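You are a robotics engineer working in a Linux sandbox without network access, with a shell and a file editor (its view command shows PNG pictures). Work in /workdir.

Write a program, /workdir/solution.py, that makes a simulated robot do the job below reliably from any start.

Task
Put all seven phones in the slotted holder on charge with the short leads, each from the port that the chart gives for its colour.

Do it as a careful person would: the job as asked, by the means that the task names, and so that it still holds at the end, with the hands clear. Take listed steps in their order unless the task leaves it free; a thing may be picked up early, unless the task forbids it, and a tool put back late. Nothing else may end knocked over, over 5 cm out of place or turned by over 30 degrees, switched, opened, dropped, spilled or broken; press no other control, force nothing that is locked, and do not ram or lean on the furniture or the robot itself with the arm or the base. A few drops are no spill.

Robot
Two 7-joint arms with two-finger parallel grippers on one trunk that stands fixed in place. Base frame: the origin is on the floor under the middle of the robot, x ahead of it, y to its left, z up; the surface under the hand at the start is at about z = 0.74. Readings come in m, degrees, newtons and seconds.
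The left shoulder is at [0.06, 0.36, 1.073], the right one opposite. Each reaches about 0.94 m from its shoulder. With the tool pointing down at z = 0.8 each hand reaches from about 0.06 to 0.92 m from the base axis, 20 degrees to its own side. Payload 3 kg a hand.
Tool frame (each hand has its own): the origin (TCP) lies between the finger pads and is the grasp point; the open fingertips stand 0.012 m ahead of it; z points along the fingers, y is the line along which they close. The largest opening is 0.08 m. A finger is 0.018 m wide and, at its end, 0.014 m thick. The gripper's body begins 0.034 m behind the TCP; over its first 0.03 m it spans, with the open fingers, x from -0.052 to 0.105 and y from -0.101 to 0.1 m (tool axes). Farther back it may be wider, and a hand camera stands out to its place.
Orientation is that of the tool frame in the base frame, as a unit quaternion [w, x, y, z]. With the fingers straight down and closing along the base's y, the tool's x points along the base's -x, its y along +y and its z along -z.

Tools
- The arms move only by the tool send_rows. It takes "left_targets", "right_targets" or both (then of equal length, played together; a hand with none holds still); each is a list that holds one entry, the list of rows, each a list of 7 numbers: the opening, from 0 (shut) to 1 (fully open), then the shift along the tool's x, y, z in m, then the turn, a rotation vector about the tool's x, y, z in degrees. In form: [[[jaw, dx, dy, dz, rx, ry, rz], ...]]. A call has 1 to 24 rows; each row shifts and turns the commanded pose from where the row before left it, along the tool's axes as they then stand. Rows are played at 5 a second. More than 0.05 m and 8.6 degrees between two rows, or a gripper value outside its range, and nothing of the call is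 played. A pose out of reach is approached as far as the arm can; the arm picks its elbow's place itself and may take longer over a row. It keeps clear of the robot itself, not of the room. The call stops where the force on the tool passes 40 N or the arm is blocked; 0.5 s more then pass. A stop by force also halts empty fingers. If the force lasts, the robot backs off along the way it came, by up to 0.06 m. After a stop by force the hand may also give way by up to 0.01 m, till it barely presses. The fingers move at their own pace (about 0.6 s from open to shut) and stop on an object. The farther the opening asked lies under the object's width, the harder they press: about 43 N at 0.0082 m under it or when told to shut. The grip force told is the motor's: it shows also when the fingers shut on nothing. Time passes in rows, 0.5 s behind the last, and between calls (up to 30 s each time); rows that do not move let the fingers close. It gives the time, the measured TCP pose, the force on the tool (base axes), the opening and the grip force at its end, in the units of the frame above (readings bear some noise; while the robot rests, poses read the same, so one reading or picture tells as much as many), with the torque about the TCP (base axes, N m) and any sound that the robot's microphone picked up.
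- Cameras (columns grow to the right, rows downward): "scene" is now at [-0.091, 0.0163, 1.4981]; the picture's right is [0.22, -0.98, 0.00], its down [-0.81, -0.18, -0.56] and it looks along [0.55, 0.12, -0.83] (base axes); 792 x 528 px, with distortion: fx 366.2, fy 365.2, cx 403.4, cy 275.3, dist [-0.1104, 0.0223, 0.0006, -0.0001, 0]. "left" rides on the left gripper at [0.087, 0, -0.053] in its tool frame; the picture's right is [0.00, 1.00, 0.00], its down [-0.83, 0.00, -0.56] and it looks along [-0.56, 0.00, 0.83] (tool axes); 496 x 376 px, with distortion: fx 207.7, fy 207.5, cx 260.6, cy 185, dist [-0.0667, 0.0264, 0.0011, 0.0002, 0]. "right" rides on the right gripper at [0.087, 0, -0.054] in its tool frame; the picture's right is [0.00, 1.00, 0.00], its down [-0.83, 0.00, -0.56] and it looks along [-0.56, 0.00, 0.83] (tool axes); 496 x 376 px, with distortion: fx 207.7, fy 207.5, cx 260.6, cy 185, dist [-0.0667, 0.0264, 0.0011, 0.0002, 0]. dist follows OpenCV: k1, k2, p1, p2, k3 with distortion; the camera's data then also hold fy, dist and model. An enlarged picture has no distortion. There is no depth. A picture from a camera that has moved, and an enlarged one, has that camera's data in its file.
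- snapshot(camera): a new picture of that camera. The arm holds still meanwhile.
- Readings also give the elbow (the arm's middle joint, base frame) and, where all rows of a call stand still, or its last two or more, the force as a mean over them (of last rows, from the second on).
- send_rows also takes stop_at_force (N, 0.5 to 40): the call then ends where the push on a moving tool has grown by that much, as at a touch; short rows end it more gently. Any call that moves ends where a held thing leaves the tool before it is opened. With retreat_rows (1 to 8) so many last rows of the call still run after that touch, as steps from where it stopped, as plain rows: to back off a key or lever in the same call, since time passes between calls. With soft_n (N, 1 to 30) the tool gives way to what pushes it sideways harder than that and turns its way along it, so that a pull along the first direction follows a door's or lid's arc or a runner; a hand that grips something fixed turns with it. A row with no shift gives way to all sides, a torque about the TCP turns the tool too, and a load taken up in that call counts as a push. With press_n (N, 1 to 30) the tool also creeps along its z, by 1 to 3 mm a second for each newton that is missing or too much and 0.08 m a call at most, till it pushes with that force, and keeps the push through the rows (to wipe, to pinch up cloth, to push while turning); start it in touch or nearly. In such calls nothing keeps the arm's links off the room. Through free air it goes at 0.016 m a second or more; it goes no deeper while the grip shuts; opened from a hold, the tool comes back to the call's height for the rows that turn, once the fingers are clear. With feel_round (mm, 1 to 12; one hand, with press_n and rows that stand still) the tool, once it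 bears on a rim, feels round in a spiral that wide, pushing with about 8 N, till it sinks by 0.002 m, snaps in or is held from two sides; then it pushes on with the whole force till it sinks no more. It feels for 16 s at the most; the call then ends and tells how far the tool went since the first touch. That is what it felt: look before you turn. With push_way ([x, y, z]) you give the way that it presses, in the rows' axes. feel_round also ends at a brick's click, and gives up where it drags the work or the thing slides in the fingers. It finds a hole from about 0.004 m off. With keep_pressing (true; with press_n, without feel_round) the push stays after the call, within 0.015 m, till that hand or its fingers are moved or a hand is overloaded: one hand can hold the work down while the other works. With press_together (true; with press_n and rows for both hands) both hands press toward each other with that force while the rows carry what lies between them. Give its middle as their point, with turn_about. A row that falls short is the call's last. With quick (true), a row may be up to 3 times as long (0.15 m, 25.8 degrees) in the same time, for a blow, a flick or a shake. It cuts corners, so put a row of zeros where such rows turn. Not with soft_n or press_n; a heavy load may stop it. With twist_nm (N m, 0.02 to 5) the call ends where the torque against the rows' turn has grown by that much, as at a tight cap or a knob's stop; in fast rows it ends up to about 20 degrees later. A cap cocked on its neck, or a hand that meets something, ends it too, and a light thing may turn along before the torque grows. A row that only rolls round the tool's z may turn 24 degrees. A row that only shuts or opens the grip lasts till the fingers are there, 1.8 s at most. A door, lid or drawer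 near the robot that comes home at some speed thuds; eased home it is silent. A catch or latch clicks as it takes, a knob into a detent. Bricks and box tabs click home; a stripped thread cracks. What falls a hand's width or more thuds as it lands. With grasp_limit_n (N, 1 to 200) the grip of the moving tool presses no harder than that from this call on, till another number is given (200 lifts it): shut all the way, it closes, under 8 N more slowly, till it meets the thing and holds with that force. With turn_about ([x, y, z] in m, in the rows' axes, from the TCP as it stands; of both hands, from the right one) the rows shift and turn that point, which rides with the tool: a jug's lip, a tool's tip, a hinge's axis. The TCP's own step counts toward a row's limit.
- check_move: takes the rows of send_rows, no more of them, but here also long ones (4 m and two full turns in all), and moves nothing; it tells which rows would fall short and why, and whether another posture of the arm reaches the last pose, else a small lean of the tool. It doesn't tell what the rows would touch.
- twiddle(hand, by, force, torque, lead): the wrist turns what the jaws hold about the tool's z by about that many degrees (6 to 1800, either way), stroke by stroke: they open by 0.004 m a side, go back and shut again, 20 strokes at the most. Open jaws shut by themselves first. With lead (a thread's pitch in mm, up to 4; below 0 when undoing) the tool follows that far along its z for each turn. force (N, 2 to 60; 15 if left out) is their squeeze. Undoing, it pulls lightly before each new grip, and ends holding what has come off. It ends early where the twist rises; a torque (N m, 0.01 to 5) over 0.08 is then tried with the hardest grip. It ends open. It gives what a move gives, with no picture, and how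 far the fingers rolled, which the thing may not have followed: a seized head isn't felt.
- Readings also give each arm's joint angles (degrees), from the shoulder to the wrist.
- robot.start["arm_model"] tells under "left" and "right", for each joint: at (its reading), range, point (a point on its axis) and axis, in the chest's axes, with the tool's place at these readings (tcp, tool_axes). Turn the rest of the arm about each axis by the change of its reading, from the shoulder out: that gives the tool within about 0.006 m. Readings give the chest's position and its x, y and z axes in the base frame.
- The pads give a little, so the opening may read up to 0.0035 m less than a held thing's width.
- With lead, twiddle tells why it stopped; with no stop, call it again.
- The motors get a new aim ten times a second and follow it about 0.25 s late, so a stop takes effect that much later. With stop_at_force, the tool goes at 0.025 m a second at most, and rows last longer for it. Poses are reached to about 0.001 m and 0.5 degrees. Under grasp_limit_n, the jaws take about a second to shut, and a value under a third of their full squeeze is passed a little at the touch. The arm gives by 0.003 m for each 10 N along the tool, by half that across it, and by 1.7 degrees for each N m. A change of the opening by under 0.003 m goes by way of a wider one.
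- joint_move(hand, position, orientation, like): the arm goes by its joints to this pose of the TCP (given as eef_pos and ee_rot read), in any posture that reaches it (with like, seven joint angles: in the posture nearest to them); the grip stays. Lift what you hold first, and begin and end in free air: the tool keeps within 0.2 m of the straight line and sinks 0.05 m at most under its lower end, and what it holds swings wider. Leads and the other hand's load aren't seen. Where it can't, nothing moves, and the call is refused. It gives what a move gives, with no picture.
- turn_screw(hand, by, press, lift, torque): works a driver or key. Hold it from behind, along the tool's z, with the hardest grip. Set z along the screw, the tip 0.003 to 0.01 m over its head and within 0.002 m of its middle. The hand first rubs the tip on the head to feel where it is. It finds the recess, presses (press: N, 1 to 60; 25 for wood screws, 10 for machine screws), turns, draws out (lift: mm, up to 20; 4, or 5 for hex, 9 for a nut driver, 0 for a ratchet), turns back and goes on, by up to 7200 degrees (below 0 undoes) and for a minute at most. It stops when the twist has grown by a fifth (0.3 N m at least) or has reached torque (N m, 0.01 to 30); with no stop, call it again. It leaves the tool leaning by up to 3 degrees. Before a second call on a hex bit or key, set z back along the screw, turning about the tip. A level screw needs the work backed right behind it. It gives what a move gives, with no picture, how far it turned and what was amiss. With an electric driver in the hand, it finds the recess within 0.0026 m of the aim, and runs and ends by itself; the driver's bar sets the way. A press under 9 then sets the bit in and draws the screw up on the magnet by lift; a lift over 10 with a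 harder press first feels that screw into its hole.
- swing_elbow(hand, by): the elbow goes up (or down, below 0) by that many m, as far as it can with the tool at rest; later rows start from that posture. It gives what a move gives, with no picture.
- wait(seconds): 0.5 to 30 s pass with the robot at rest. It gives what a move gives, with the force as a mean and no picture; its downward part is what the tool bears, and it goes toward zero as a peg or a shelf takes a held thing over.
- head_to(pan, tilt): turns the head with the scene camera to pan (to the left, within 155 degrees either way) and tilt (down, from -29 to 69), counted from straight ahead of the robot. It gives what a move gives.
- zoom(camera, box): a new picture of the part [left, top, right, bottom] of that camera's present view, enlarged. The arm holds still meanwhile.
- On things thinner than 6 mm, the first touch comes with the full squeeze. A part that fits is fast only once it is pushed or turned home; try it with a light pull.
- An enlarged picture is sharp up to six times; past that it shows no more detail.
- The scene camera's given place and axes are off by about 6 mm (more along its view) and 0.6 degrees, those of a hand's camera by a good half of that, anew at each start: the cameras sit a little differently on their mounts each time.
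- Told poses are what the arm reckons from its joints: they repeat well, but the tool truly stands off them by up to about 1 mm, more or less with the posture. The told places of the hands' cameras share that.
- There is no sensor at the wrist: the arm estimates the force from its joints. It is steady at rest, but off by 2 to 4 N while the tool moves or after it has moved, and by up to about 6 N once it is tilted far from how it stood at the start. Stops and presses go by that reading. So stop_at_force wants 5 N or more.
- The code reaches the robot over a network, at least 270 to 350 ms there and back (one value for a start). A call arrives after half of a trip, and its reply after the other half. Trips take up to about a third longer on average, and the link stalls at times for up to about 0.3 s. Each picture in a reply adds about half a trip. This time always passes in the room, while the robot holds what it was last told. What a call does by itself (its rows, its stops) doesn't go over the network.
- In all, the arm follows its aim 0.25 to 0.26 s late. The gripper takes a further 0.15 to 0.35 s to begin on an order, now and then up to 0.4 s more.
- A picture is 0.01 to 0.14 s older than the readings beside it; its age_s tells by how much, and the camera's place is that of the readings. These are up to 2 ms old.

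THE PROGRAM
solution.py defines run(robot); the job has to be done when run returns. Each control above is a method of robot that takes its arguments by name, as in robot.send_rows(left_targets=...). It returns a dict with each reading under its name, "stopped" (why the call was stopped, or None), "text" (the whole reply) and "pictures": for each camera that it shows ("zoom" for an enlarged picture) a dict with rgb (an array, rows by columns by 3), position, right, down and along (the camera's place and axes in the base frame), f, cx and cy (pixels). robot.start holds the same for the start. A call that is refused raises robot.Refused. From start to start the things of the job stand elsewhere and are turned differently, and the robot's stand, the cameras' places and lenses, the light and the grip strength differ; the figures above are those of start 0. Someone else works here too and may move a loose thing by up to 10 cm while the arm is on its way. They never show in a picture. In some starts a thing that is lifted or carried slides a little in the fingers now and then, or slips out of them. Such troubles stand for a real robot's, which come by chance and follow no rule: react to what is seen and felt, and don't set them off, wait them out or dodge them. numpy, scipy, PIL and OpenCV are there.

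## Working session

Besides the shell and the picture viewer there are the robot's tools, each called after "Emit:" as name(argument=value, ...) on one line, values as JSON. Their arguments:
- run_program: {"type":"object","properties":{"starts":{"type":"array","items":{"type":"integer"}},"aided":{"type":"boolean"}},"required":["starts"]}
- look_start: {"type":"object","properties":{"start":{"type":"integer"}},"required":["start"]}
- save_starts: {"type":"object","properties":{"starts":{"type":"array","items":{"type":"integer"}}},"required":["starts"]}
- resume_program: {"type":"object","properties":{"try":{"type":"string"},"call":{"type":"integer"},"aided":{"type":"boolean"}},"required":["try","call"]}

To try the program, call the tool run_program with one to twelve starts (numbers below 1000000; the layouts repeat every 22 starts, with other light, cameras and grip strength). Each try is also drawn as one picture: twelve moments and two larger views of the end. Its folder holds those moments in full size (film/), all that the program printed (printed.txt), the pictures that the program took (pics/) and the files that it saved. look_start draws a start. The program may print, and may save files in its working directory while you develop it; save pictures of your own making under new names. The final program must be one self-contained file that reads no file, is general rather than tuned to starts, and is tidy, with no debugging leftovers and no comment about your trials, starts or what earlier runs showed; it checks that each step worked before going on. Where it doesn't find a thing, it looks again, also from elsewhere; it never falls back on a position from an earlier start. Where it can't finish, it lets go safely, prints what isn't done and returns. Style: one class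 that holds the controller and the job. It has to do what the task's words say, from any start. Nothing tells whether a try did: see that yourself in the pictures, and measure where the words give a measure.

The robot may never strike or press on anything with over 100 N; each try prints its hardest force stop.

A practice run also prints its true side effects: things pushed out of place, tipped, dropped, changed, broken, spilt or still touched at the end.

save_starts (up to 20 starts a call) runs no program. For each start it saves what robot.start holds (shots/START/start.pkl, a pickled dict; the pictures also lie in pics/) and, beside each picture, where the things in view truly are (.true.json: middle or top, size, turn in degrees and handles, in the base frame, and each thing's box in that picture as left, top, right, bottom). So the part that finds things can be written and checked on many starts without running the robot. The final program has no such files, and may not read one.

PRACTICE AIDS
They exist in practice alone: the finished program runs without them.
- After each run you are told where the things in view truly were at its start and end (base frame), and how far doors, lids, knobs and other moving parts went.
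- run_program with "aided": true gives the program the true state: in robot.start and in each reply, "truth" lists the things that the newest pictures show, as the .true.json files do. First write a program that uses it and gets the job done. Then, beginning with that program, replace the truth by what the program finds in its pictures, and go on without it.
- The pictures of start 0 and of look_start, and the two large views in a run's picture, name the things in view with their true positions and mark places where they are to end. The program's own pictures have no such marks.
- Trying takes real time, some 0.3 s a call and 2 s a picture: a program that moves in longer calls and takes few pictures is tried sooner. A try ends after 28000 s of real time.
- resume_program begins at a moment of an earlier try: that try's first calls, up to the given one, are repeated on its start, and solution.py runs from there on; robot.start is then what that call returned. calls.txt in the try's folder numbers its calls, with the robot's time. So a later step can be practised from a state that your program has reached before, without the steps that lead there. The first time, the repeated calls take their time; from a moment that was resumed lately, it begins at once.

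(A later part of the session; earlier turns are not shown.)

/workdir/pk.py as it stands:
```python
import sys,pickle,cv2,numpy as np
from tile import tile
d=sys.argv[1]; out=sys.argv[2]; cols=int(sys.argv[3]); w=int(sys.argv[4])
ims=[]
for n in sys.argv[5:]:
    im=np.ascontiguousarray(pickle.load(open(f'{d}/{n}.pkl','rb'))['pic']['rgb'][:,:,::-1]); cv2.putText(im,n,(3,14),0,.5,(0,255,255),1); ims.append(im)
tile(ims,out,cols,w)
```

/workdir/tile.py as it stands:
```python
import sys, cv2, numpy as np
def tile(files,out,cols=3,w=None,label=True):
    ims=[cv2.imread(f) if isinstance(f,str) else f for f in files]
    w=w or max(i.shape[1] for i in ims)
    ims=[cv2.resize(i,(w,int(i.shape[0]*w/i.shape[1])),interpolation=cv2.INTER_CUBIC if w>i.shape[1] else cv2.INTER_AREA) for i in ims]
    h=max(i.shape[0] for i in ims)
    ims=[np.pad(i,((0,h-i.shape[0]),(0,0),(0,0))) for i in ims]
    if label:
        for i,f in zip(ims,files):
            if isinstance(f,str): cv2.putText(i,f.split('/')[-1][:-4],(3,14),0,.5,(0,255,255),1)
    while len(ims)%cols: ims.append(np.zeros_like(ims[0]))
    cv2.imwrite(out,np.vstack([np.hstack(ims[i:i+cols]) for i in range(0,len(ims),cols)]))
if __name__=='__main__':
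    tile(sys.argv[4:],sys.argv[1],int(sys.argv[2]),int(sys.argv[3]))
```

Emit:
run_program(starts=[0], aided=true)

```text
start 0: the program ran to its end; ended at 39 s after 28 calls; force stops 0; side effects: ch lead0 a is still touched; ch lead0 c does not stay where it was left; picture: runs/005_start0/film.png
truly, at the start (base frame, m): short lead middle [0.355, 0.024, 0.742]; wide plug middle [0.347, 0.21, 0.744], turned 91.0 degrees; slim plug middle [0.363, -0.16, 0.743], turned 94.0 degrees; short lead middle [0.384, 0.09, 0.742]; wide plug middle [0.393, 0.276, 0.744], turned 86.0 degrees; slim plug middle [0.376, -0.093, 0.743], turned 88.0 degrees; short lead middle [0.402, 0.028, 0.742]; wide plug middle [0.407, 0.214, 0.744], turned 87.0 degrees; slim plug middle [0.396, -0.156, 0.743], turned 89.0 degrees; short lead middle [0.433, 0.086, 0.742]; wide plug middle [0.433, 0.272, 0.744], turned 88.0 degrees; slim plug middle [0.433, -0.098, 0.743], turned 93.0 degrees; short lead middle [0.458, 0.042, 0.742]; wide plug middle [0.458, 0.228, 0.744], turned 88.0 degrees; slim plug middle [0.458, -0.142, 0.743], turned 93.0 degrees; short lead middle [0.483, 0.086, 0.742]
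truly, at the end (base frame, m): short lead middle [0.448, 0.089, 1.014]; wide plug middle [0.447, 0.11, 1.164], turned -105.0 degrees; slim plug middle [0.452, 0.14, 0.839], turned -98.0 degrees; short lead middle [0.385, 0.09, 0.742]; wide plug middle [0.393, 0.276, 0.744], turned 85.0 degrees; slim plug middle [0.376, -0.093, 0.743], turned -147.0 degrees; short lead middle [0.402, 0.028, 0.742]; wide plug middle [0.407, 0.214, 0.744], turned 86.0 degrees; slim plug middle [0.397, -0.156, 0.743], turned 98.0 degrees; short lead middle [0.433, 0.086, 0.742]; wide plug middle [0.433, 0.272, 0.744], turned 88.0 degrees; slim plug middle [0.433, -0.098, 0.743], turned 93.0 degrees; short lead middle [0.458, 0.042, 0.742]; wide plug middle [0.458, 0.228, 0.744], turned 88.0 degrees; slim plug middle [0.458, -0.142, 0.743], turned 93.0 degrees; short lead middle [0.483, 0.086, 0.742]
mmanded pose now lies on the row's line, as far along as the tool got
STOPPED stopped in row 7 (right hand): the force on the tool changed by as much as was asked; the commanded pose now lies on the row's line, as far along as the tool got
go right [ 0.3627 -0.1555  0.7509] err mm [0.7 0.  4.5] deg 0.37 F [0.0, -0.2, 0.6] t 18.9 q [29.6, 29.7, 15.7, 135.8, -46.8, 61.2, -8.1]
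touch -0.0006204813213915861 -0.000500000000000056
 both left [0.3468 0.2226 0.7558] err mm [ 0.6 -0.2 -0.4] deg 0.2 F [-1.2, -0.9, 1.0] t 20.0 q [51.8, 18.6, -17.9, 156.5, 99.9, 17.9, -152.6]
 both right [ 0.3627 -0.1555  0.7569] err mm [-0.5 -0.2 -0.6] deg 0.27 F [-0.2, -0.3, -0.7] t 20.0 q [29.3, 29.2, 15.8, 136.4, -46.8, 60.6, -8.2]
 jaws {'left': (0.0146, 43.0), 'right': (0.011, 42.9)} None 22.0 None
t: 22.0
left_eef_pos: [0.3475, 0.2223, 0.7554]
left_ee_rot: [0.092, 0.694, 0.708, -0.092]
left_wrist_force: [-0.1, -0.8, 1.0]
left_mean force: [-0.18, -0.82, 1.15]
left_wrist_torque: [0.1, 0.08, -0.04]
left_width: 0.0146
left_grip_force: 43.0
left_joint angles: [51.8, 18.6, -17.8, 156.5, 99.9, 17.9, -152.7]
left_elbow: [0.188, 0.2379, 1.3482]
right_eef_pos: [0.3624, -0.1558, 0.7562]
right_ee_rot: [0.26, 0.676, -0.631, 0.278]
right_wrist_force: [-0.2, 0.8, -0.9]
right_mean force: [-0.49, 0.83, -0.9]
right_wrist_torque: [-0.14, 0.03, 0.09]
right_width: 0.011
right_grip_force: 42.9
right_joint angles: [29.3, 29.2, 15.8, 136.4, -46.8, 60.6, -8.2]
right_elbow: [0.244, -0.231, 1.31]
left joints allow a turn about the tool's z of: [50.0, -270.0]
right joints allow a turn about the tool's z of: [130.0, -210.0]
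chest position: [-0.0001, 0.0, 1.073]
chest axes: [[1.0, 0.0, 0.0], [0.0, 1.0, 0.0], [0.0, 0.0, 1.0]]
head pan, tilt: [12.6, 55.6]
 both left [0.3468 0.1926 0.8758] err mm [-1.6  0.9  0.6] deg 0.43 F [-1.5, 1.3, 1.6] t 24.9 q [44.3, -14.4, -14.3, 171.5, 33.4, 17.1, -90.7]
 both right [ 0.3627 -0.1255  0.8769] err mm [-0.1  0.   1. ] deg 0.21 F [2.2, 0.5, -1.1] t 24.9 q [28.9, 12.4, 21.7, 136.7, -34.5, 72.5, -19.5]
 jaws {'right': (0.05, 0.1)} None 28.3 None
 both left [0.3968 0.1926 1.0058] err mm [0.6 0.4 0.1] deg 0.22 F [-0.2, -0.3, 0.2] t 32.1 q [30.0, -28.4, -8.2, 159.2, 14.0, 43.7, -76.1]
 both right [ 0.45 -0.3   1.05] err mm [-1.3 -0.5  0.8] deg 0.4 F [0.9, -0.1, 1.5] t 32.1 q [8.0, -25.6, 0.7, 148.0, 0.2, 57.9, 8.8]
 both left [0.4468 0.1226 1.1758] err mm [-0.1 -0.5 -0.6] deg 0.38 F [-0.5, -0.3, -0.8] t 34.5 q [31.5, -23.5, -4.1, 129.8, 12.4, 67.2, -65.3]
every row is in reach
```

```bash
cd /workdir; head -40 runs/005_start0/printed.txt | cut -c1-260; python3 pk.py runs/005_start0 viz/a.png 3 600 l0 r0 l1 r1 l2 r2 s0 s1 s2
```

```text
 both left [0.3468 0.2226 0.8749] err mm [-0.3 -0.3 -0.2] deg 0.43 F [-0.5, -0.1, 2.4] t 3.8 q [37.7, -15.9, -13.0, 173.0, 33.3, 18.4, -95.5]
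 both right [ 0.3627 -0.1555  0.8759] err mm [ 0.1 -0.4  0.4] deg 0.14 F [0.4, 0.2, -0.3] t 3.8 q [27.6, 9.5, 20.2, 141.1, -35.9, 70.1, -20.5]
 both left [0.3468 0.2226 0.7749] err mm [-0.6 -0.2  0.1] deg 0.16 F [0.8, -0.3, 1.7] t 5.3 q [52.5, 13.5, -18.6, 159.3, 93.5, 16.5, -146.5]
 both right [ 0.3627 -0.1555  0.7759] err mm [-0.8  1.2  0. ] deg 0.27 F [-0.3, 0.0, 0.3] t 5.3 q [29.1, 26.3, 16.8, 137.1, -45.0, 62.6, -9.9]
wait [-0.00048     0.00019609  0.02027952] [-0.0003861   0.00031096  0.0199    ]
wait [-0.00048     0.00019609  0.02027952] [-0.0003861   0.00031096  0.0198    ]
 jaws {'left': (0.0304, 0.1), 'right': (0.0256, 0.0)} None 9.6 None
zero [-0.00048     0.00019609  0.02027952] [-0.0003861   0.00031096  0.0199    ]
 both left [0.3468 0.2226 0.7749] err mm [0.5 0.4 0.2] deg 0.34 F [0.7, -0.2, 0.7] t 10.7 q [52.3, 13.5, -18.7, 159.3, 92.8, 16.5, -146.0]
 both right [ 0.3627 -0.1555  0.7759] err mm [0.1 0.3 0.1] deg 0.36 F [1.8, -0.6, -0.9] t 10.7 q [28.8, 25.9, 16.8, 137.5, -45.0, 61.8, -10.2]
 both left [0.3468 0.2226 0.7749] err mm [-0.7 -0.   0.2] deg 0.42 F [0.9, -0.7, -0.2] t 11.8 q [52.4, 13.4, -18.6, 159.4, 92.7, 16.5, -146.3]
 both right [ 0.3627 -0.1555  0.7759] err mm [ 0.4  0.4 -0.1] deg 0.17 F [1.1, -0.9, 0.5] t 11.8 q [29.0, 26.2, 16.7, 137.2, -45.0, 62.4, -10.0]
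 both left [0.3468 0.2226 0.7749] err mm [ 0.9 -0.5 -0.3] deg 0.47 F [1.0, -0.7, -0.4] t 12.9 q [52.5, 13.7, -18.4, 159.0, 94.5, 16.1, -147.3]
 both right [ 0.3627 -0.1555  0.7759] err mm [-0.6 -0.9 -0.2] deg 0.44 F [-0.3, -0.2, -0.1] t 12.9 q [29.1, 25.9, 16.6, 137.7, -45.4, 62.0, -9.4]
STOPPED stopped in row 7 (left hand): the force on the tool changed by as much as was asked; the commanded pose now lies on the row's line, as far along as the tool got
go left [0.3468 0.2226 0.7499] err mm [0.2 0.6 4.4] deg 0.45 F [0.1, -0.2, 1.5] t 16.5 q [51.6, 18.8, -18.0, 156.4, 101.0, 18.5, -154.1]
t: 16.5
left_eef_pos: [0.347, 0.2232, 0.7543]
left_ee_rot: [0.096, 0.694, 0.707, -0.094]
left_wrist_force: [0.1, -0.2, 1.5]
left_wrist_torque: [0.03, 0.14, -0.02]
left_width: 0.0304
left_grip_force: 0.1
left_joint angles: [51.6, 18.8, -18.0, 156.4, 101.0, 18.5, -154.1]
left_elbow: [0.1889, 0.238, 1.347]
right_eef_pos: [0.3622, -0.1564, 0.7757]
right_ee_rot: [0.259, 0.675, -0.631, 0.283]
right_wrist_force: [-0.1, -0.7, -0.8]
right_wrist_torque: [-0.1, 0.11, -0.02]
right_width: 0.0256
right_grip_force: 0.0
right_joint angles: [29.1, 26.0, 16.6, 137.7, -45.4, 62.0, -9.4]
right_elbow: [0.2319, -0.2381, 1.323]
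left joints allow a turn about the tool's z of: [50.0, -270.0]
chest position: [-0.0002, 0.0001, 1.073]
chest axes: [[1.0, 0.0, 0.0001], [0.0, 1.0, -0.0001], [-0.0001, 0.0001, 1.0]]
head pan, tilt: [12.6, 55.6]
stopped in row 7 (left hand): the force on the tool changed by as much as was asked; the commanded pose now lies on the row's line, as far along as the tool got
STOPPED stopped in row 7 (right hand): the force on the tool changed by as much as was asked; the commanded pose now lies on the row's line, as far along as the tool got
go right [ 0.3627 -0.1555  0.7509] err mm [0.7 0.  4.5] deg 0.37 F [0.0, -0.2, 0.6] t 18.9 q [29.6, 29.7, 15.7, 135.8, -46.8, 61.2, -8.1]
```

View /workdir/viz/a.png

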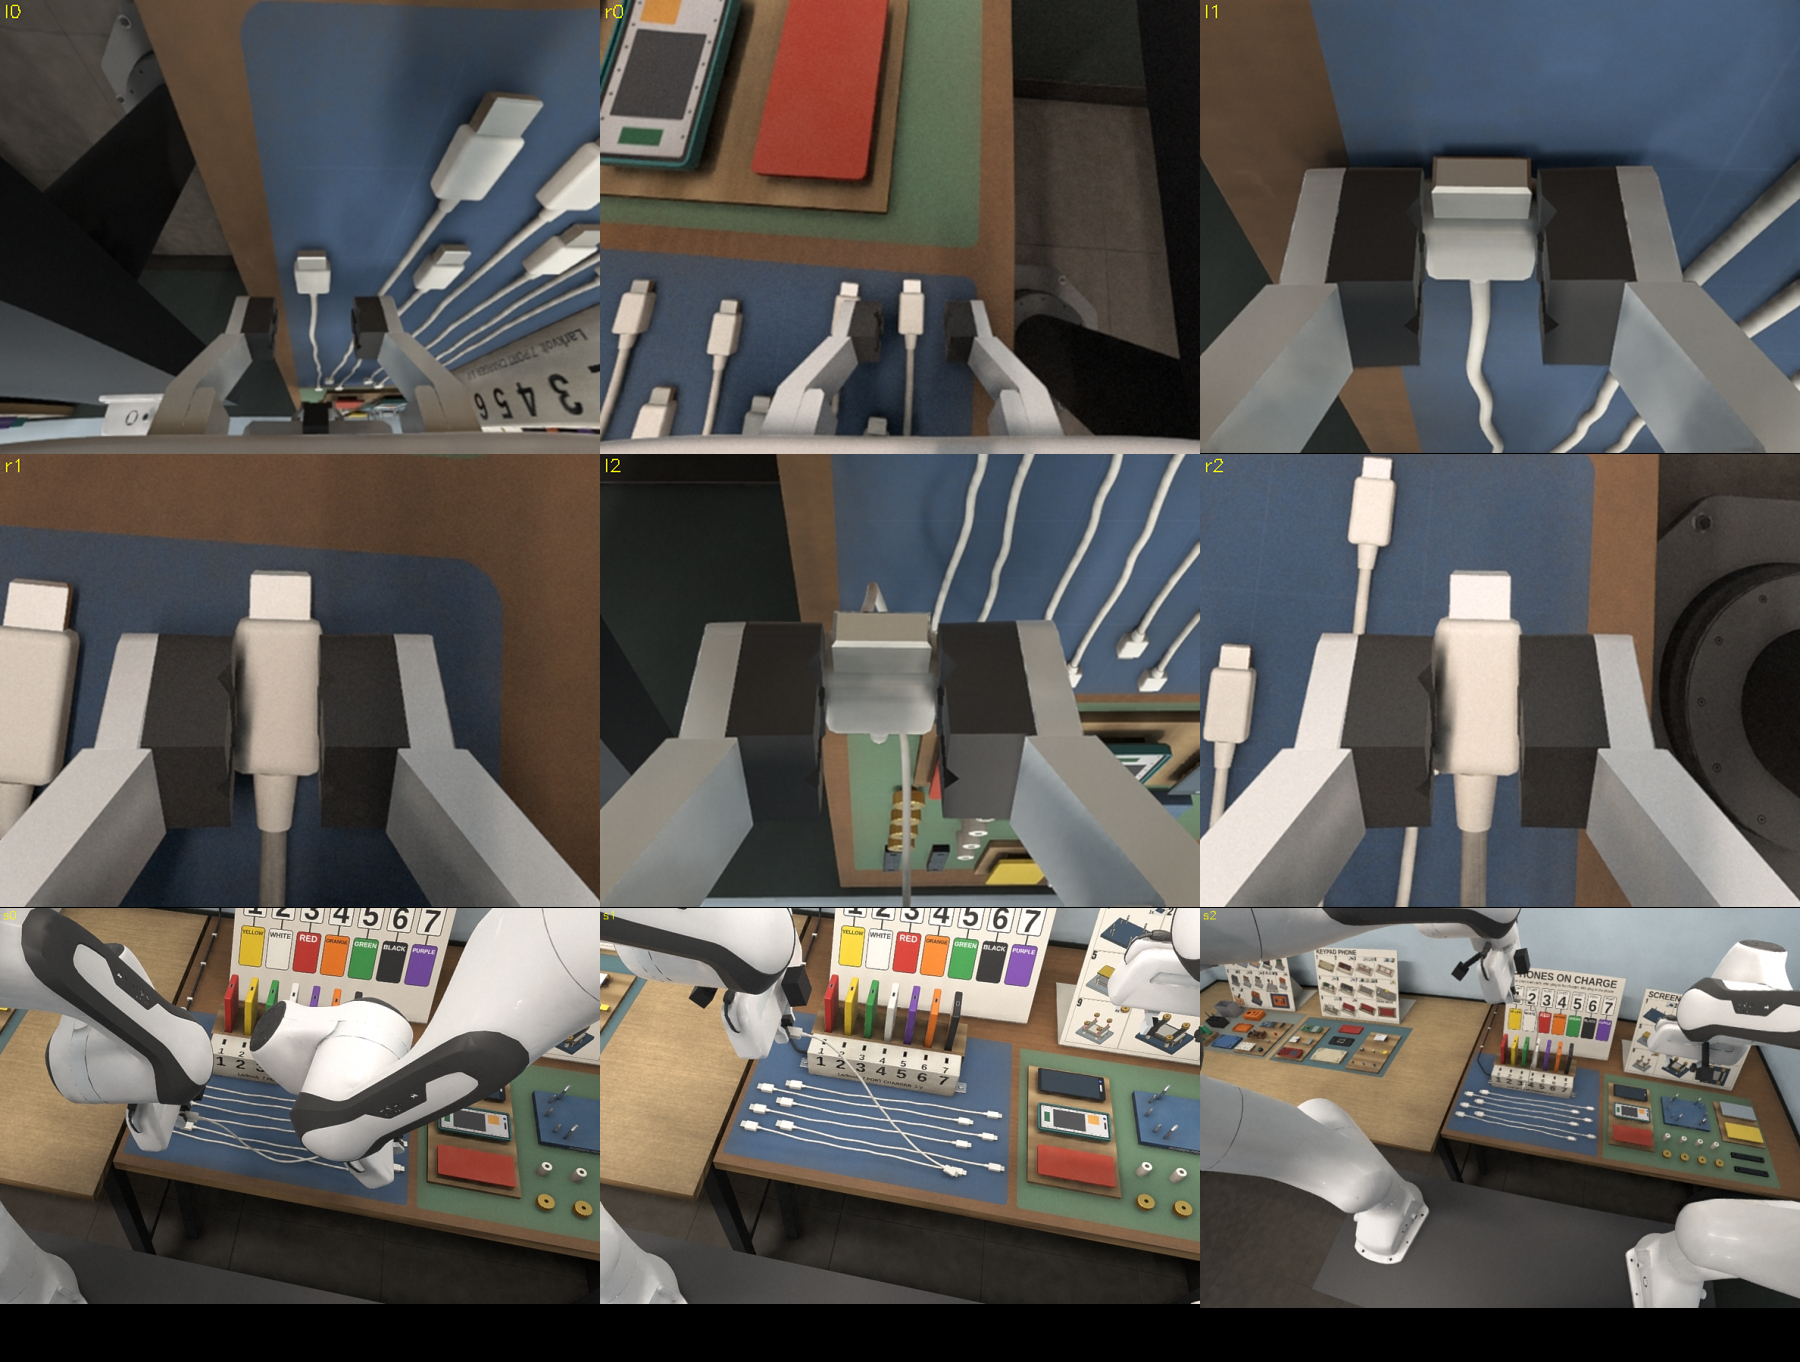

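```bash
cd /workdir; cat > base2.py <<'E'
import numpy as np, cv2, pickle, time
from scipy.spatial.transform import Rotation as Rot
np.set_printoptions(precision=4,suppress=True,linewidth=200)
def quat2R(q): return Rot.from_quat([q[1],q[2],q[3],q[0]]).as_matrix()
def R2quat(R):
    q=Rot.from_matrix(R).as_quat(); return [float(q[3]),float(q[0]),float(q[1]),float(q[2])]
def rot(axis,deg):
    a=np.array(axis,float); return Rot.from_rotvec(a/np.linalg.norm(a)*np.radians(deg)).as_matrix()
DOWN=np.diag([-1.,1,-1]); X,Y,Z=np.eye(3)
def T(p=(0,0,0),R=np.eye(3)):
    M=np.eye(4);M[:3,:3]=R;M[:3,3]=p;return M
inv=np.linalg.inv
def frame(z,y):
    z=np.array(z,float);z/=np.linalg.norm(z);y=np.array(y,float);y=y-z*(y@z);y/=np.linalg.norm(y)
    return np.stack([np.cross(y,z),y,z],1)
def proj(cam,P):
    P=np.atleast_2d(P)-cam['position']
    c=np.stack([P@cam['right'],P@cam['down'],P@cam['along']],1)
    x=c[:,0]/c[:,2];y=c[:,1]/c[:,2]
    k1,k2,p1,p2,k3=cam.get('dist',np.zeros(5))
    r=x*x+y*y;d=1+k1*r+k2*r*r+k3*r**3
    xd=x*d+2*p1*x*y+p2*(r+2*x*x);yd=y*d+p1*(r+2*y*y)+2*p2*x*y
    return np.stack([xd*cam['f']+cam['cx'],yd*cam.get('fy',cam['f'])+cam['cy']],1)
CAMP=np.array([0.087,0,-0.053]); CAMR=np.array([[0,1,0],[-.8268,0,-.5625],[-.5625,0,.8268]]).T
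def campose(c,along,right):
    R=np.array(frame(along,np.cross(along,right)))@CAMR.T
    return T(np.array(c)-R@CAMP,R)
class B:
    def __init__(s,robot):
        s.r=robot; s.st=robot.start; s.jaw={h:min(1,s.st[h+'_width']/.08) if s.st[h+'_grip_force']<5 else 0 for h in('left','right')}
        s.cmd={h:s.pose(h) for h in s.jaw}
    def pose(s,h): return T(s.st[h+'_eef_pos'],quat2R(s.st[h+'_ee_rot']))
    def count(s,A,Bm,step,ang):
        return max(1,int(np.ceil(max(np.linalg.norm(A[:3,3]-Bm[:3,3])/step,np.degrees(Rot.from_matrix(A[:3,:3].T@Bm[:3,:3]).magnitude())/ang))))
    def rows(s,h,A,Bm,n):
        R0=A[:3,:3]; rv=Rot.from_matrix(R0.T@Bm[:3,:3]).as_rotvec(); d=(Bm[:3,3]-A[:3,3])/n
        return [[s.jaw[h]]+[float(v) for v in (R0@Rot.from_rotvec(rv*i/n).as_matrix()).T@d]+[float(v) for v in np.degrees(rv)/n] for i in range(n)]
    def go(s,step=0.04,ang=7,opt={},**tg):
        n=max(s.count(s.cmd[h],M,step,ang) for h,M in tg.items())
        rows={h:s.rows(h,s.cmd[h],M,n) for h,M in tg.items()}
        ok=True
        for i in range(0,n,24):
            s.st=s.r.send_rows(**{h+'_targets':[rows[h][i:i+24]] for h in rows},**opt)
            if s.st['stopped']: print('STOPPED',s.st['stopped']); ok=False; break
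        for h,M in tg.items():
            P=s.pose(h)
            print(' go',h,M[:3,3],'err',np.round((P-M)[:3,3]*1000,1),round(np.degrees(Rot.from_matrix(P[:3,:3].T@M[:3,:3]).magnitude()),2),'F',s.st[h+'_wrist_force'],'t',s.st['t'],'q',s.st[h+'_joint angles'])
            s.cmd[h]=M.copy() if ok else P
        s.extra()
        return ok
    def extra(s):
        for l in s.st['text'].split('\n'):
            if not l.startswith(('t:','left_','right_','chest','head','left joints','right joints','stopped in')): print('   >>',l)
    def jaws(s,**k):
        for h,w in k.items(): s.jaw[h]=w/0.08
        s.st=s.r.send_rows(**{h+'_targets':[[[s.jaw[h],0,0,0,0,0,0]]] for h in k})
        print(' jaws',{h:(s.st[h+'_width'],s.st[h+'_grip_force'],s.st[h+'_wrist_force']) for h in k},s.st['stopped'],s.st['t']); s.extra()
    def keep(s,name,rep,key):
        d={k:v for k,v in rep.items() if k!='pictures'}; d['pic']=rep['pictures'][key]
        pickle.dump(d,open(f'{name}.pkl','wb')); s.truth=rep.get('truth')
    def snap(s,cam,name):
        r=s.r.snapshot(camera=cam); s.keep(name,r,cam); return r['pictures'][cam]
    def zoom(s,cam,box,name):
        r=s.r.zoom(camera=cam,box=[int(b) for b in box]); s.keep(name,r,'zoom'); return r['pictures']['zoom']
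    def zoomat(b,h,P,mag,name):
        c=dict(b.lens[h])
        if h!='scene':
            M=b.pose(h); Rc=M[:3,:3]@CAMR
            c.update(position=M[:3,3]+M[:3,:3]@CAMP,right=Rc[:,0],down=Rc[:,1],along=Rc[:,2])
        u=proj(c,np.array(P))[0]; H,W=(528,792) if h=='scene' else (376,496)
        w,hh=W/mag/2,H/mag/2
        u=np.clip(u,[w,hh],[W-w,H-hh])
        return b.zoom(h,[u[0]-w,u[1]-hh,u[0]+w,u[1]+hh],name)
    lens={'scene':{"position": np.array([-0.091, 0.0163, 1.4981]), "right": np.array([0.2185, -0.9758, 0.0]), "down": np.array([-0.8052, -0.1803, -0.5649]), "along": np.array([0.5512, 0.1235, -0.8252]), "f": 366.2, "cx": 403.4, "cy": 275.3, "fy": 365.2, "dist": [-0.1104, 0.0223, 0.0006, -0.0001, 0]}}
    lens['left']=lens['right']={"f": 207.7, "cx": 260.6, "cy": 185.0, "fy": 207.5, "dist": [-0.0667, 0.0264, 0.0011, 0.0002, 0]}
def up(M,d): return T(np.array(d,float) if np.ndim(d) else Z*d)@M
# plug frame: origin at the shoulder, z toward the tip, x across the width, y across the thickness
def lying(centre,yaw,sign,back):
    a=np.array([np.cos(np.radians(yaw)),np.sin(np.radians(yaw)),0])*sign
    return T(np.array(centre)+a*back,frame(a,Z))
def sidegrip(psi,a0,t0):
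    s,c=np.sin(np.radians(psi)),np.cos(np.radians(psi))
    z=np.array([0,-c,-s]); x=np.array([0,-s,c]); R=np.stack([x,np.cross(z,x),z],1)
    corner=np.array([0,t0,a0])
    return T(corner-z*0.012-x*0.009*np.sign(psi),R)
E
cat base2.py > solution.py; cat >> solution.py <<'E'
W=[([0.347,0.21,0.744],91),([0.393,0.276,0.744],86),([0.407,0.214,0.744],87),([0.433,0.272,0.744],88)]
S=[([0.363,-0.16,0.7433],94),([0.376,-0.093,0.7433],88),([0.396,-0.156,0.7433],89),([0.433,-0.098,0.7433],93)]
def port(k): return np.array([0.5676,0.0656-0.0385*(k-4),0.8016])
def sock(k): return np.array([0.6344,0.0655-0.0385*(k-4),0.8808])
def seat(b,h,M,name):
    b.go(**{h:up(M,0.014)}); b.zoom(h,[180,130,340,280],name+'a')
    b.go(step=0.003,opt=dict(stop_at_force=8),**{h:up(M,-0.003)})
    print('depth short by',(b.pose(h)-M)[:3,3]*1000)
    way=[float(v) for v in M[:3,:3].T@-Z]
    b.st=b.r.send_rows(**{h+'_targets':[[[0,0,0,0,0,0,0]]*5]},press_n=15,feel_round=4,push_way=way)
    print(b.st['stopped']); b.extra(); print('after feel',(b.pose(h)-M)[:3,3]*1000,b.st[h+'_wrist_force'],b.st['t'])
    b.cmd[h]=b.pose(h); b.zoom(h,[180,130,340,280],name+'b')
def lead(b,i,k,j):
    Pw=lying(*W[i],1,0.010); Ps=lying(*S[i],-1,0.0105)
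    GA=sidegrip(0,0.0,-0.0032); GS=sidegrip(-45,-0.013,-0.0025)
    b.jaw={'left':0.026/0.08,'right':0.022/0.08}
    b.go(left=up(Pw@GA,0.1),right=up(Ps@GS,0.1))
    b.go(left=up(Pw@GA,0.01),right=up(Ps@GS,0.01))
    b.go(left=Pw@GA,right=Ps@GS)
    b.jaws(left=0,right=0)
    GA=inv(Pw)@b.pose('left'); GS=inv(Ps)@b.pose('right'); GA[0,3]=0;GS[0,3]=0
    b.go(left=up(Pw@GA,[0,-0.01,0.2]),right=up(Ps@GS,[0,0.01,0.2]))
    H=T(port(4)+[-0.13,0.13,0.17],rot(X,-20)@frame(Y,Z))
    Sj=T(sock(j),frame(-Z,-Y))
    b.go(left=up(H,[0,0.08,0])@GA,right=up(Sj@GS,[-0.05,0,0.08]))
    b.zoomat('scene',[0.55,0.1,0.9],2.5,f'{i}s0')
    seat(b,'right',Sj@GS,f'{i}slim')
    b.jaws(right=0.024)
    b.go(right=b.cmd['right']@T([0,0,-0.03]))
    b.go(right=up(b.cmd['right'],[-0.12,-0.08,0.03]))
    b.zoomat('scene',[0.55,0.1,0.9],2.5,f'{i}s1')
    phi=np.radians(30); s,c=np.sin(phi),np.cos(phi)
    wx=H[:3,0]@X; print('wx',wx)
    w=np.array([np.sign(wx),0,0]); a=np.array([0,0,1.])
    z=a*c+w*s; x=a*s-w*c; GB=T(a*-0.009+w*(-0.003)-z*0.012-x*0.009,np.stack([x,np.cross(z,x),z],1))
    b.jaw['right']=0.03/0.08
    b.go(left=H@GA,right=H@GB@T([0,0,-0.07]))
    b.snap('right',f'{i}h0')
    b.go(step=0.01,opt=dict(stop_at_force=8),right=H@GB)
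    b.snap('right',f'{i}h1'); b.zoomat('scene',H[:3,3],4,f'{i}h2')
    b.jaws(right=0); b.jaws(left=0.03)
    GB=inv(b.pose('left')@inv(GA))@b.pose('right'); GB[1,3]=0
    b.go(left=b.cmd['left']@T([0,0,-0.05]))
    b.snap('left',f'{i}h3')
    b.go(left=up(b.cmd['left'],[0,0.15,0.05]))
    Pk=T(port(k),frame(-Z,Y))
    b.go(right=up(Pk@GB,[-0.06,0,0.08]))
    b.go(right=up(Pk@GB,[-0.03,0,0.02]))
    seat(b,'right',Pk@GB,f'{i}wide')
    b.jaws(right=0.02)
    b.go(right=b.cmd['right']@T([0,0,-0.03]))
    b.go(right=up(b.cmd['right'],[-0.1,0,0.03]))
    b.go(right=up(b.cmd['right'],[0,-0.3,0.1]))
    b.zoomat('scene',[0.58,0.07,0.87],4,f'{i}s2')
def run(robot):
    b=B(robot)
    lead(b,0,3,1)
    lead(b,1,1,2)
E
```

```text
(no output)
```

Emit:
run_program(starts=[0], aided=true)

```text
start 0: the program ran to its end; ended at 181 s after 76 calls; force stops 1, the hardest at 40 N; side effects: none; picture: runs/006_start0/film.png
truly, at the start (base frame, m): short lead middle [0.355, 0.024, 0.742]; wide plug middle [0.347, 0.21, 0.744], turned 91.0 degrees; slim plug middle [0.363, -0.16, 0.743], turned 94.0 degrees; short lead middle [0.384, 0.09, 0.742]; wide plug middle [0.393, 0.276, 0.744], turned 86.0 degrees; slim plug middle [0.376, -0.093, 0.743], turned 88.0 degrees; short lead middle [0.402, 0.028, 0.742]; wide plug middle [0.407, 0.214, 0.744], turned 87.0 degrees; slim plug middle [0.396, -0.156, 0.743], turned 89.0 degrees; short lead middle [0.433, 0.086, 0.742]; wide plug middle [0.433, 0.272, 0.744], turned 88.0 degrees; slim plug middle [0.433, -0.098, 0.743], turned 93.0 degrees; short lead middle [0.458, 0.042, 0.742]; wide plug middle [0.458, 0.228, 0.744], turned 88.0 degrees; slim plug middle [0.458, -0.142, 0.743], turned 93.0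 degrees; short lead middle [0.483, 0.086, 0.742]
truly, at the end (base frame, m): short lead middle [0.486, 0.1, 0.773]; wide plug middle [0.548, 0.098, 0.816], turned 143.0 degrees; slim plug middle [0.576, 0.074, 0.807], turned -20.0 degrees; short lead middle [0.542, 0.213, 0.791]; wide plug middle [0.382, 0.252, 0.745], turned 166.0 degrees; slim plug middle [0.639, 0.149, 0.885], turned -168.0 degrees; short lead middle [0.4, 0.028, 0.743]; wide plug middle [0.407, 0.214, 0.744], turned 59.0 degrees; slim plug middle [0.395, -0.155, 0.744], turned -88.0 degrees; short lead middle [0.433, 0.086, 0.742]; wide plug middle [0.433, 0.272, 0.744], turned 88.0 degrees; slim plug middle [0.433, -0.098, 0.743], turned 93.0 degrees; short lead middle [0.458, 0.042, 0.742]; wide plug middle [0.458, 0.228, 0.744], turned 151.0 degrees; slim plug middle [0.458, -0.142, 0.743], turned 93.0 degrees; short lead middle [0.483, 0.086, 0.742]
.4 0.1 1.1] 0.28 F [-1.2, 1.0, 0.2] t 136.6 q [32.7, -18.6, -14.7, 154.9, 23.3, 38.7, -88.9]
 go right [0.4014 0.1162 1.0005] err [ 2.2 -3.8 -4.4] 1.41 F [1.7, -0.7, -1.6] t 136.6 q [139.3, 35.2, -84.0, 139.6, 163.8, 43.0, -54.6]
 go right [0.4364 0.1731 0.9798] err [-12.2 -23.4   6.8] 1.41 F [1.6, -1.2, -2.0] t 140.8 q [132.9, 48.5, -78.5, 132.1, 164.1, 44.4, -42.2]
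   >> right hand out of reach, approached as far as the arm can: row 6 (row 6: joint 5 at its end (1 is at the shoulder); short by 0.009 m and 0.0 degrees)
 jaws {'right': (0.0, 32.6, [1.5, -1.1, -1.8])} None 143.3
 jaws {'left': (0.03, 0.1, [-0.3, 0.4, 2.4])} None 144.5
   >> heard: thud
 go left [0.4375 0.2156 1.0272] err [0.8 0.4 0.3] 0.35 F [0.6, -0.8, 1.9] t 145.8 q [29.2, -25.1, -14.5, 152.9, 18.1, 47.0, -85.7]
 go left [0.4375 0.3656 1.0772] err [-0.2  0.3  0.8] 0.4 F [-1.2, 0.1, 0.8] t 147.9 q [18.3, -32.3, -25.7, 147.7, 7.7, 63.3, -96.8]
 go right [0.4923 0.1811 0.9295] err [-12.4 -22.1   7. ] 1.32 F [-0.4, -1.5, -1.9] t 150.9 q [119.8, 61.8, -73.3, 111.2, 57.3, 36.9, 23.8]
 go right [0.5223 0.1811 0.8695] err [-11.9 -20.8   7.6] 1.28 F [2.1, -0.4, 0.3] t 152.3 q [111.6, 66.1, -66.0, 106.0, 61.6, 32.7, 21.7]
 go right [0.5523 0.1811 0.8635] err [-12.3 -19.8   7.4] 1.28 F [0.5, -0.4, 1.3] t 153.3 q [106.7, 68.2, -65.2, 101.2, 62.5, 33.6, 20.3]
 go right [0.5523 0.1811 0.8465] err [-12.2 -19.9   7.6] 1.39 F [0.8, -0.6, -0.9] t 155.9 q [105.8, 69.2, -63.5, 100.7, 63.3, 32.1, 20.3]
depth short by [-12.2193 -19.9      4.5602]
stopped in row 5 (right hand): the force on the tool passed its limit at 40 N (the readings are from after the stop); the commanded pose is now the measured one
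   >> the right tool went since the first touch: [-0.0154, -0.0022, -0.0078]
   >> stops so far: 1, the hardest at 40 N
after feel [-26.9193 -21.5    -40.2398] [1.4, -0.2, 0.6] 172.9
 jaws {'right': (0.0199, 0.0, [2.1, 0.0, -0.4])} None 174.8
   >> stops so far: 1, the hardest at 40 N
 go right [0.51   0.1597 0.8351] err [-0.3  0.5 -0.4] 0.11 F [1.5, 1.0, -1.8] t 176.0 q [109.4, 69.5, -62.3, 103.9, 58.8, 30.5, 27.6]
   >> stops so far: 1, the hardest at 40 N
 go right [0.41   0.1597 0.8651] err [ 0.1  0.3 -0.4] 0.0 F [0.3, 0.0, -1.5] t 177.6 q [127.0, 65.5, -67.8, 116.6, 57.3, 32.4, 33.4]
   >> stops so far: 1, the hardest at 40 N
 go right [ 0.41   -0.1403  0.9651] err [-0.9  0.  -1.9] 0.16 F [0.8, -0.1, -1.1] t 180.1 q [155.2, 43.6, -102.0, 161.9, 64.3, 19.1, -2.3]
   >> stops so far: 1, the hardest at 40 N
```

```bash
cd /workdir; grep -v "stops so far" runs/006_start0/printed.txt | head -75 | cut -c1-230; python3 pk.py runs/006_start0 viz/a.png 4 496 0s0 0slima 0slimb 0s1 0h0 0h1 0h2 0h3 0widea 0wideb 0s2 1s1
```

```text
 go left [0.3468 0.22   0.8528] err [-0.3 -0.2  0.5] 0.35 F [-0.5, -0.7, 2.1] t 3.8 q [21.3, -9.2, 5.6, 170.6, 2.0, 18.7, -64.0]
 go right [ 0.3627 -0.1554  0.8556] err [-0.7 -0.5 -0.1] 0.14 F [0.2, -0.1, -0.2] t 3.8 q [27.9, 12.7, 19.6, 140.8, -37.7, 68.2, -18.2]
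 go left [0.3468 0.22   0.7628] err [-0.  -0.4  0.8] 0.34 F [1.1, -0.8, 1.4] t 5.3 q [25.0, 15.0, -1.6, 166.6, -10.4, -1.5, -54.9]
 go right [ 0.3627 -0.1554  0.7656] err [-0.8 -0.4 -0.3] 0.37 F [-0.2, 0.1, 0.6] t 5.3 q [29.5, 28.0, 16.1, 136.6, -45.8, 61.8, -9.0]
 go left [0.3468 0.22   0.7528] err [ 0.5 -0.2 -0.3] 0.34 F [0.6, 0.2, 0.3] t 6.5 q [26.0, 17.9, -2.6, 165.8, -10.5, -3.6, -54.7]
 go right [ 0.3627 -0.1554  0.7556] err [-0.3 -0.3  0.2] 0.27 F [1.1, -0.1, 0.5] t 6.5 q [29.7, 29.5, 15.6, 136.1, -46.7, 61.0, -8.2]
 jaws {'left': (0.015, 42.7, [0.5, -0.4, 1.1]), 'right': (0.011, 43.1, [0.7, 0.1, 0.9])} None 8.1
 go left [0.3468 0.21   0.9526] err [ 0.6 -0.1 -0.3] 0.2 F [-0.8, -0.6, -1.2] t 10.2 q [19.5, -29.5, 9.6, 167.0, 6.6, 42.6, -66.2]
 go right [ 0.3627 -0.1459  0.9558] err [-0.5 -0.4  0.1] 0.16 F [1.1, -1.1, -1.4] t 10.2 q [28.0, -0.7, 21.9, 139.1, -29.8, 79.0, -28.3]
 go left [0.4376 0.2785 0.9797] err [ 0.3 -0.5 -0.1] 0.36 F [-2.2, 1.4, 0.5] t 13.6 q [20.9, -21.4, -15.1, 156.6, 20.5, 43.6, -98.2]
 go right [0.5844 0.1685 0.9754] err [-0.1 -0.3  0.8] 0.17 F [0.5, -0.3, -0.9] t 13.6 q [8.7, 36.9, 39.4, 100.7, 32.3, 23.7, -81.0]
 go right [0.6344 0.1685 0.9094] err [ 0.3 -0.9  2.1] 0.77 F [0.6, -0.8, 5.9] t 15.6 q [12.1, 48.6, 34.7, 89.4, 27.6, 25.1, -82.0]
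STOPPED stopped in row 4 (right hand): the force on the tool changed by as much as was asked; the commanded pose now lies on the row's line, as far along as the tool got
 go right [0.6344 0.1685 0.8924] err [ 0.6 -0.8 16.8] 2.2 F [1.0, -0.2, -0.7] t 17.9 q [13.2, 48.4, 33.3, 89.0, 26.5, 25.5, -80.4]
depth short by [ 0.6    -0.8    13.7681]
None
   >> the right tool went since the first touch: [-0.0046, -0.0009, -0.0005]
after feel [-4.1    -1.8    12.0681] [-1.4, -0.5, 8.1] 35.3
 jaws {'right': (0.0239, 0.1, [0.3, 0.2, 0.0])} None 38.2
 go right [0.6293 0.1468 0.9299] err [ 0.7 -0.1 -4.4] 1.07 F [2.8, -1.3, -0.9] t 39.4 q [9.4, 44.2, 35.7, 95.0, 27.5, 23.3, -80.0]
 go right [0.5093 0.0668 0.9599] err [ 0.6 -1.4 -6.3] 1.18 F [2.0, 1.3, -1.6] t 41.1 q [-15.2, 25.8, 59.3, 127.3, 45.9, 14.3, -94.5]
wx -0.9999999999999999
 go left [0.4376 0.1985 0.9797] err [ 0.5 -0.  -0.6] 0.16 F [0.9, 0.0, 0.3] t 48.6 q [27.2, -18.0, -9.0, 154.8, 25.9, 39.3, -91.3]
 go right [0.4014 0.1162 1.0005] err [ 0.8 -3.3 -5.2] 1.18 F [3.3, -2.5, -1.4] t 48.6 q [140.4, 39.4, -84.5, 139.7, 163.2, 43.6, -49.5]
 go right [0.4364 0.1731 0.9798] err [-19.1 -34.    8.1] 1.0 F [1.8, 0.0, -1.7] t 51.1 q [135.9, 50.7, -80.7, 134.7, 163.6, 45.3, -39.4]
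   >> right hand out of reach, approached as far as the arm can: row 4 (row 4: joint 5 at its end (1 is at the shoulder); short by 0.005 m and 0.0 degrees)
 jaws {'right': (0.0021, 43.1, [2.6, -1.3, -2.3])} None 53.6
 jaws {'left': (0.03, 0.1, [-0.2, -0.9, 1.5])} None 55.1
 go left [0.4376 0.2155 1.0267] err [ 0.   0.3 -0.4] 0.23 F [-0.9, -1.3, 0.3] t 56.3 q [24.2, -24.5, -9.3, 152.8, 20.9, 47.8, -88.2]
 go left [0.4376 0.3655 1.0767] err [-0.3  0.7  0.3] 0.4 F [-0.9, -1.0, 0.9] t 58.5 q [13.6, -31.1, -21.3, 147.6, 10.3, 63.6, -99.6]
 go right [0.4866 0.1041 0.9402] err [-18.9 -32.5   6.6] 1.06 F [1.5, 0.6, -1.2] t 61.4 q [128.2, 57.8, -79.0, 126.6, 63.0, 34.0, 13.6]
 go right [0.5166 0.1041 0.8802] err [-19.1 -32.    6.7] 1.29 F [-0.3, -1.3, -0.1] t 62.6 q [118.0, 60.5, -69.1, 121.6, 70.0, 28.9, 8.9]
 go right [0.5466 0.1041 0.8742] err [-19.4 -31.1   6.7] 1.18 F [0.7, -0.5, -0.7] t 63.8 q [112.4, 61.5, -67.1, 117.3, 70.0, 28.8, 7.6]
 go right [0.5466 0.1041 0.8572] err [-18.9 -30.8   6.3] 1.18 F [1.2, -0.5, 0.9] t 66.4 q [111.3, 63.2, -65.4, 116.4, 72.3, 28.0, 6.7]
depth short by [-18.8877 -30.8      3.3039]
None
   >> the right tool went since the first touch: [-0.0086, 0.0045, -0.0072]
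after feel [-27.6877 -25.3    -56.2961] [-3.9, 0.0, 1.3] 80.6
 jaws {'right': (0.0199, 0.1, [0.2, 0.0, -1.5])} None 82.9
 go right [0.5039 0.0787 0.8299] err [ 1.4 -0.5 -1.6] 0.3 F [1.1, -1.6, -1.3] t 84.0 q [112.0, 64.7, -61.2, 117.0, 69.9, 24.5, 13.8]
 go right [0.4039 0.0787 0.8599] err [ 1.7 -0.6 -1.9] 0.44 F [1.6, -0.6, -0.6] t 85.5 q [131.4, 60.9, -67.8, 130.2, 66.7, 26.1, 22.4]
 go right [ 0.4039 -0.2213  0.9599] err [ 2.1 -1.  -1.3] 0.42 F [1.5, 0.5, -0.7] t 88.0 q [154.4, 47.6, -107.4, 168.3, 78.6, 23.0, -21.6]
 go left [0.3937 0.286  0.8528] err [-0.1 -0.6  0.4] 0.2 F [0.0, 1.0, 1.0] t 92.8 q [16.8, -5.8, -4.6, 166.7, -1.4, 19.0, -80.3]
 go right [ 0.3762 -0.0884  0.8556] err [ 2.  -1.1 -1.2] 0.38 F [1.6, -1.1, 0.3] t 92.8 q [117.7, 49.2, -66.5, 128.0, 15.9, 69.0, -53.9]
 go left [0.3937 0.286  0.7628] err [ 0.4 -0.2  0.3] 0.2 F [0.6, -1.1, 0.7] t 94.2 q [14.0, 16.4, 0.1, 163.1, 6.7, 0.5, -86.4]
 go right [ 0.3762 -0.0884  0.7656] err [ 2.4 -1.4 -1.4] 0.43 F [-0.3, -1.9, -0.3] t 94.2 q [109.4, 57.3, -54.9, 124.6, 22.5, 62.0, -53.1]
 go left [0.3937 0.286  0.7528] err [ 0.6 -0.3  0.4] 0.22 F [1.3, -1.5, 1.0] t 95.3 q [13.4, 18.8, 0.7, 162.4, 6.7, -1.3, -86.4]
 go right [ 0.3762 -0.0884  0.7556] err [ 2.4 -1.2  0.6] 0.52 F [-2.3, -1.3, 7.9] t 95.3 q [108.7, 58.0, -53.9, 124.3, 22.9, 61.2, -52.7]
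 jaws {'left': (0.015, 42.8, [1.3, -1.5, 0.0]), 'right': (0.011, 42.7, [4.6, 0.9, 7.1])} None 96.8
 go left [0.3937 0.2757 0.9531] err [ 0.   0.1 -0.6] 0.14 F [-2.1, -1.6, -1.2] t 98.8 q [18.8, -25.1, -5.2, 163.8, -3.4, 41.2, -77.2]
 go right [ 0.3761 -0.0791  0.9563] err [ 1.7 -0.8 -2. ] 0.34 F [1.5, -1.9, -0.6] t 98.8 q [126.8, 42.9, -79.5, 125.6, 8.2, 79.9, -54.4]
 go left [0.4376 0.2785 0.9802] err [0.4 0.1 0.2] 0.28 F [-1.4, -0.3, 0.2] t 103.0 q [26.2, -22.4, -21.0, 157.0, 18.0, 42.8, -96.1]
 go right [0.5844 0.1295 0.9752] err [ 0.7  0.1 -2.2] 0.35 F [1.7, -1.3, -2.3] t 103.0 q [73.1, 34.1, -41.4, 101.8, 83.3, 51.7, -105.0]
 go right [0.6344 0.1295 0.9092] err [0.3 0.7 0.9] 1.05 F [-0.9, 0.8, 5.6] t 104.9 q [64.4, 46.1, -37.1, 90.7, 86.8, 53.9, -106.7]
STOPPED stopped in row 3 (right hand): the force on the tool changed by as much as was asked; the commanded pose now lies on the row's line, as far along as the tool got
 go right [0.6344 0.1295 0.8922] err [ 0.9  0.2 16.3] 1.93 F [1.1, -0.5, -0.8] t 107.0 q [64.4, 46.3, -37.1, 90.5, 85.8, 53.6, -105.8]
depth short by [ 0.9     0.2    13.2592]
None
   >> the right tool went since the first touch: [-0.0054, 0.0014, -0.0001]
after feel [-4.3     1.3    11.0592] [-2.5, -1.3, 6.8] 124.5
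 jaws {'right': (0.0239, 0.3, [0.9, -0.5, 0.6])} None 127.6
 go right [0.6292 0.111  0.9288] err [ 1.1 -0.2 -3.1] 1.13 F [0.0, -1.1, -1.7] t 128.8 q [63.2, 40.9, -34.9, 95.2, 82.6, 51.0, -105.6]
 go right [0.5092 0.031  0.9588] err [ 2.1 -1.1 -5.4] 1.17 F [2.2, -0.3, -1.2] t 130.4 q [73.9, 14.9, -38.5, 127.0, 80.8, 40.1, -114.8]
wx -0.9999999999999999
 go left [0.4376 0.1985 0.9802] err [1.4 0.1 1.1] 0.28 F [-1.2, 1.0, 0.2] t 136.6 q [32.7, -18.6, -14.7, 154.9, 23.3, 38.7, -88.9]
 go right [0.4014 0.1162 1.0005] err [ 2.2 -3.8 -4.4] 1.41 F [1.7, -0.7, -1.6] t 136.6 q [139.3, 35.2, -84.0, 139.6, 163.8, 43.0, -54.6]
 go right [0.4364 0.1731 0.9798] err [-12.2 -23.4   6.8] 1.41 F [1.6, -1.2, -2.0] t 140.8 q [132.9, 48.5, -78.5, 132.1, 164.1, 44.4, -42.2]
   >> right hand out of reach, approached as far as the arm can: row 6 (row 6: joint 5 at its end (1 is at the shoulder); short by 0.009 m and 0.0 degrees)
 jaws {'right': (0.0, 32.6, [1.5, -1.1, -1.8])} None 143.3
 jaws {'left': (0.03, 0.1, [-0.3, 0.4, 2.4])} None 144.5
   >> heard: thud
 go left [0.4375 0.2156 1.0272] err [0.8 0.4 0.3] 0.35 F [0.6, -0.8, 1.9] t 145.8 q [29.2, -25.1, -14.5, 152.9, 18.1, 47.0, -85.7]
 go left [0.4375 0.3656 1.0772] err [-0.2  0.3  0.8] 0.4 F [-1.2, 0.1, 0.8] t 147.9 q [18.3, -32.3, -25.7, 147.7, 7.7, 63.3, -96.8]
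 go right [0.4923 0.1811 0.9295] err [-12.4 -22.1   7. ] 1.32 F [-0.4, -1.5, -1.9] t 150.9 q [119.8, 61.8, -73.3, 111.2, 57.3, 36.9, 23.8]
 go right [0.5223 0.1811 0.8695] err [-11.9 -20.8   7.6] 1.28 F [2.1, -0.4, 0.3] t 152.3 q [111.6, 66.1, -66.0, 106.0, 61.6, 32.7, 21.7]
```

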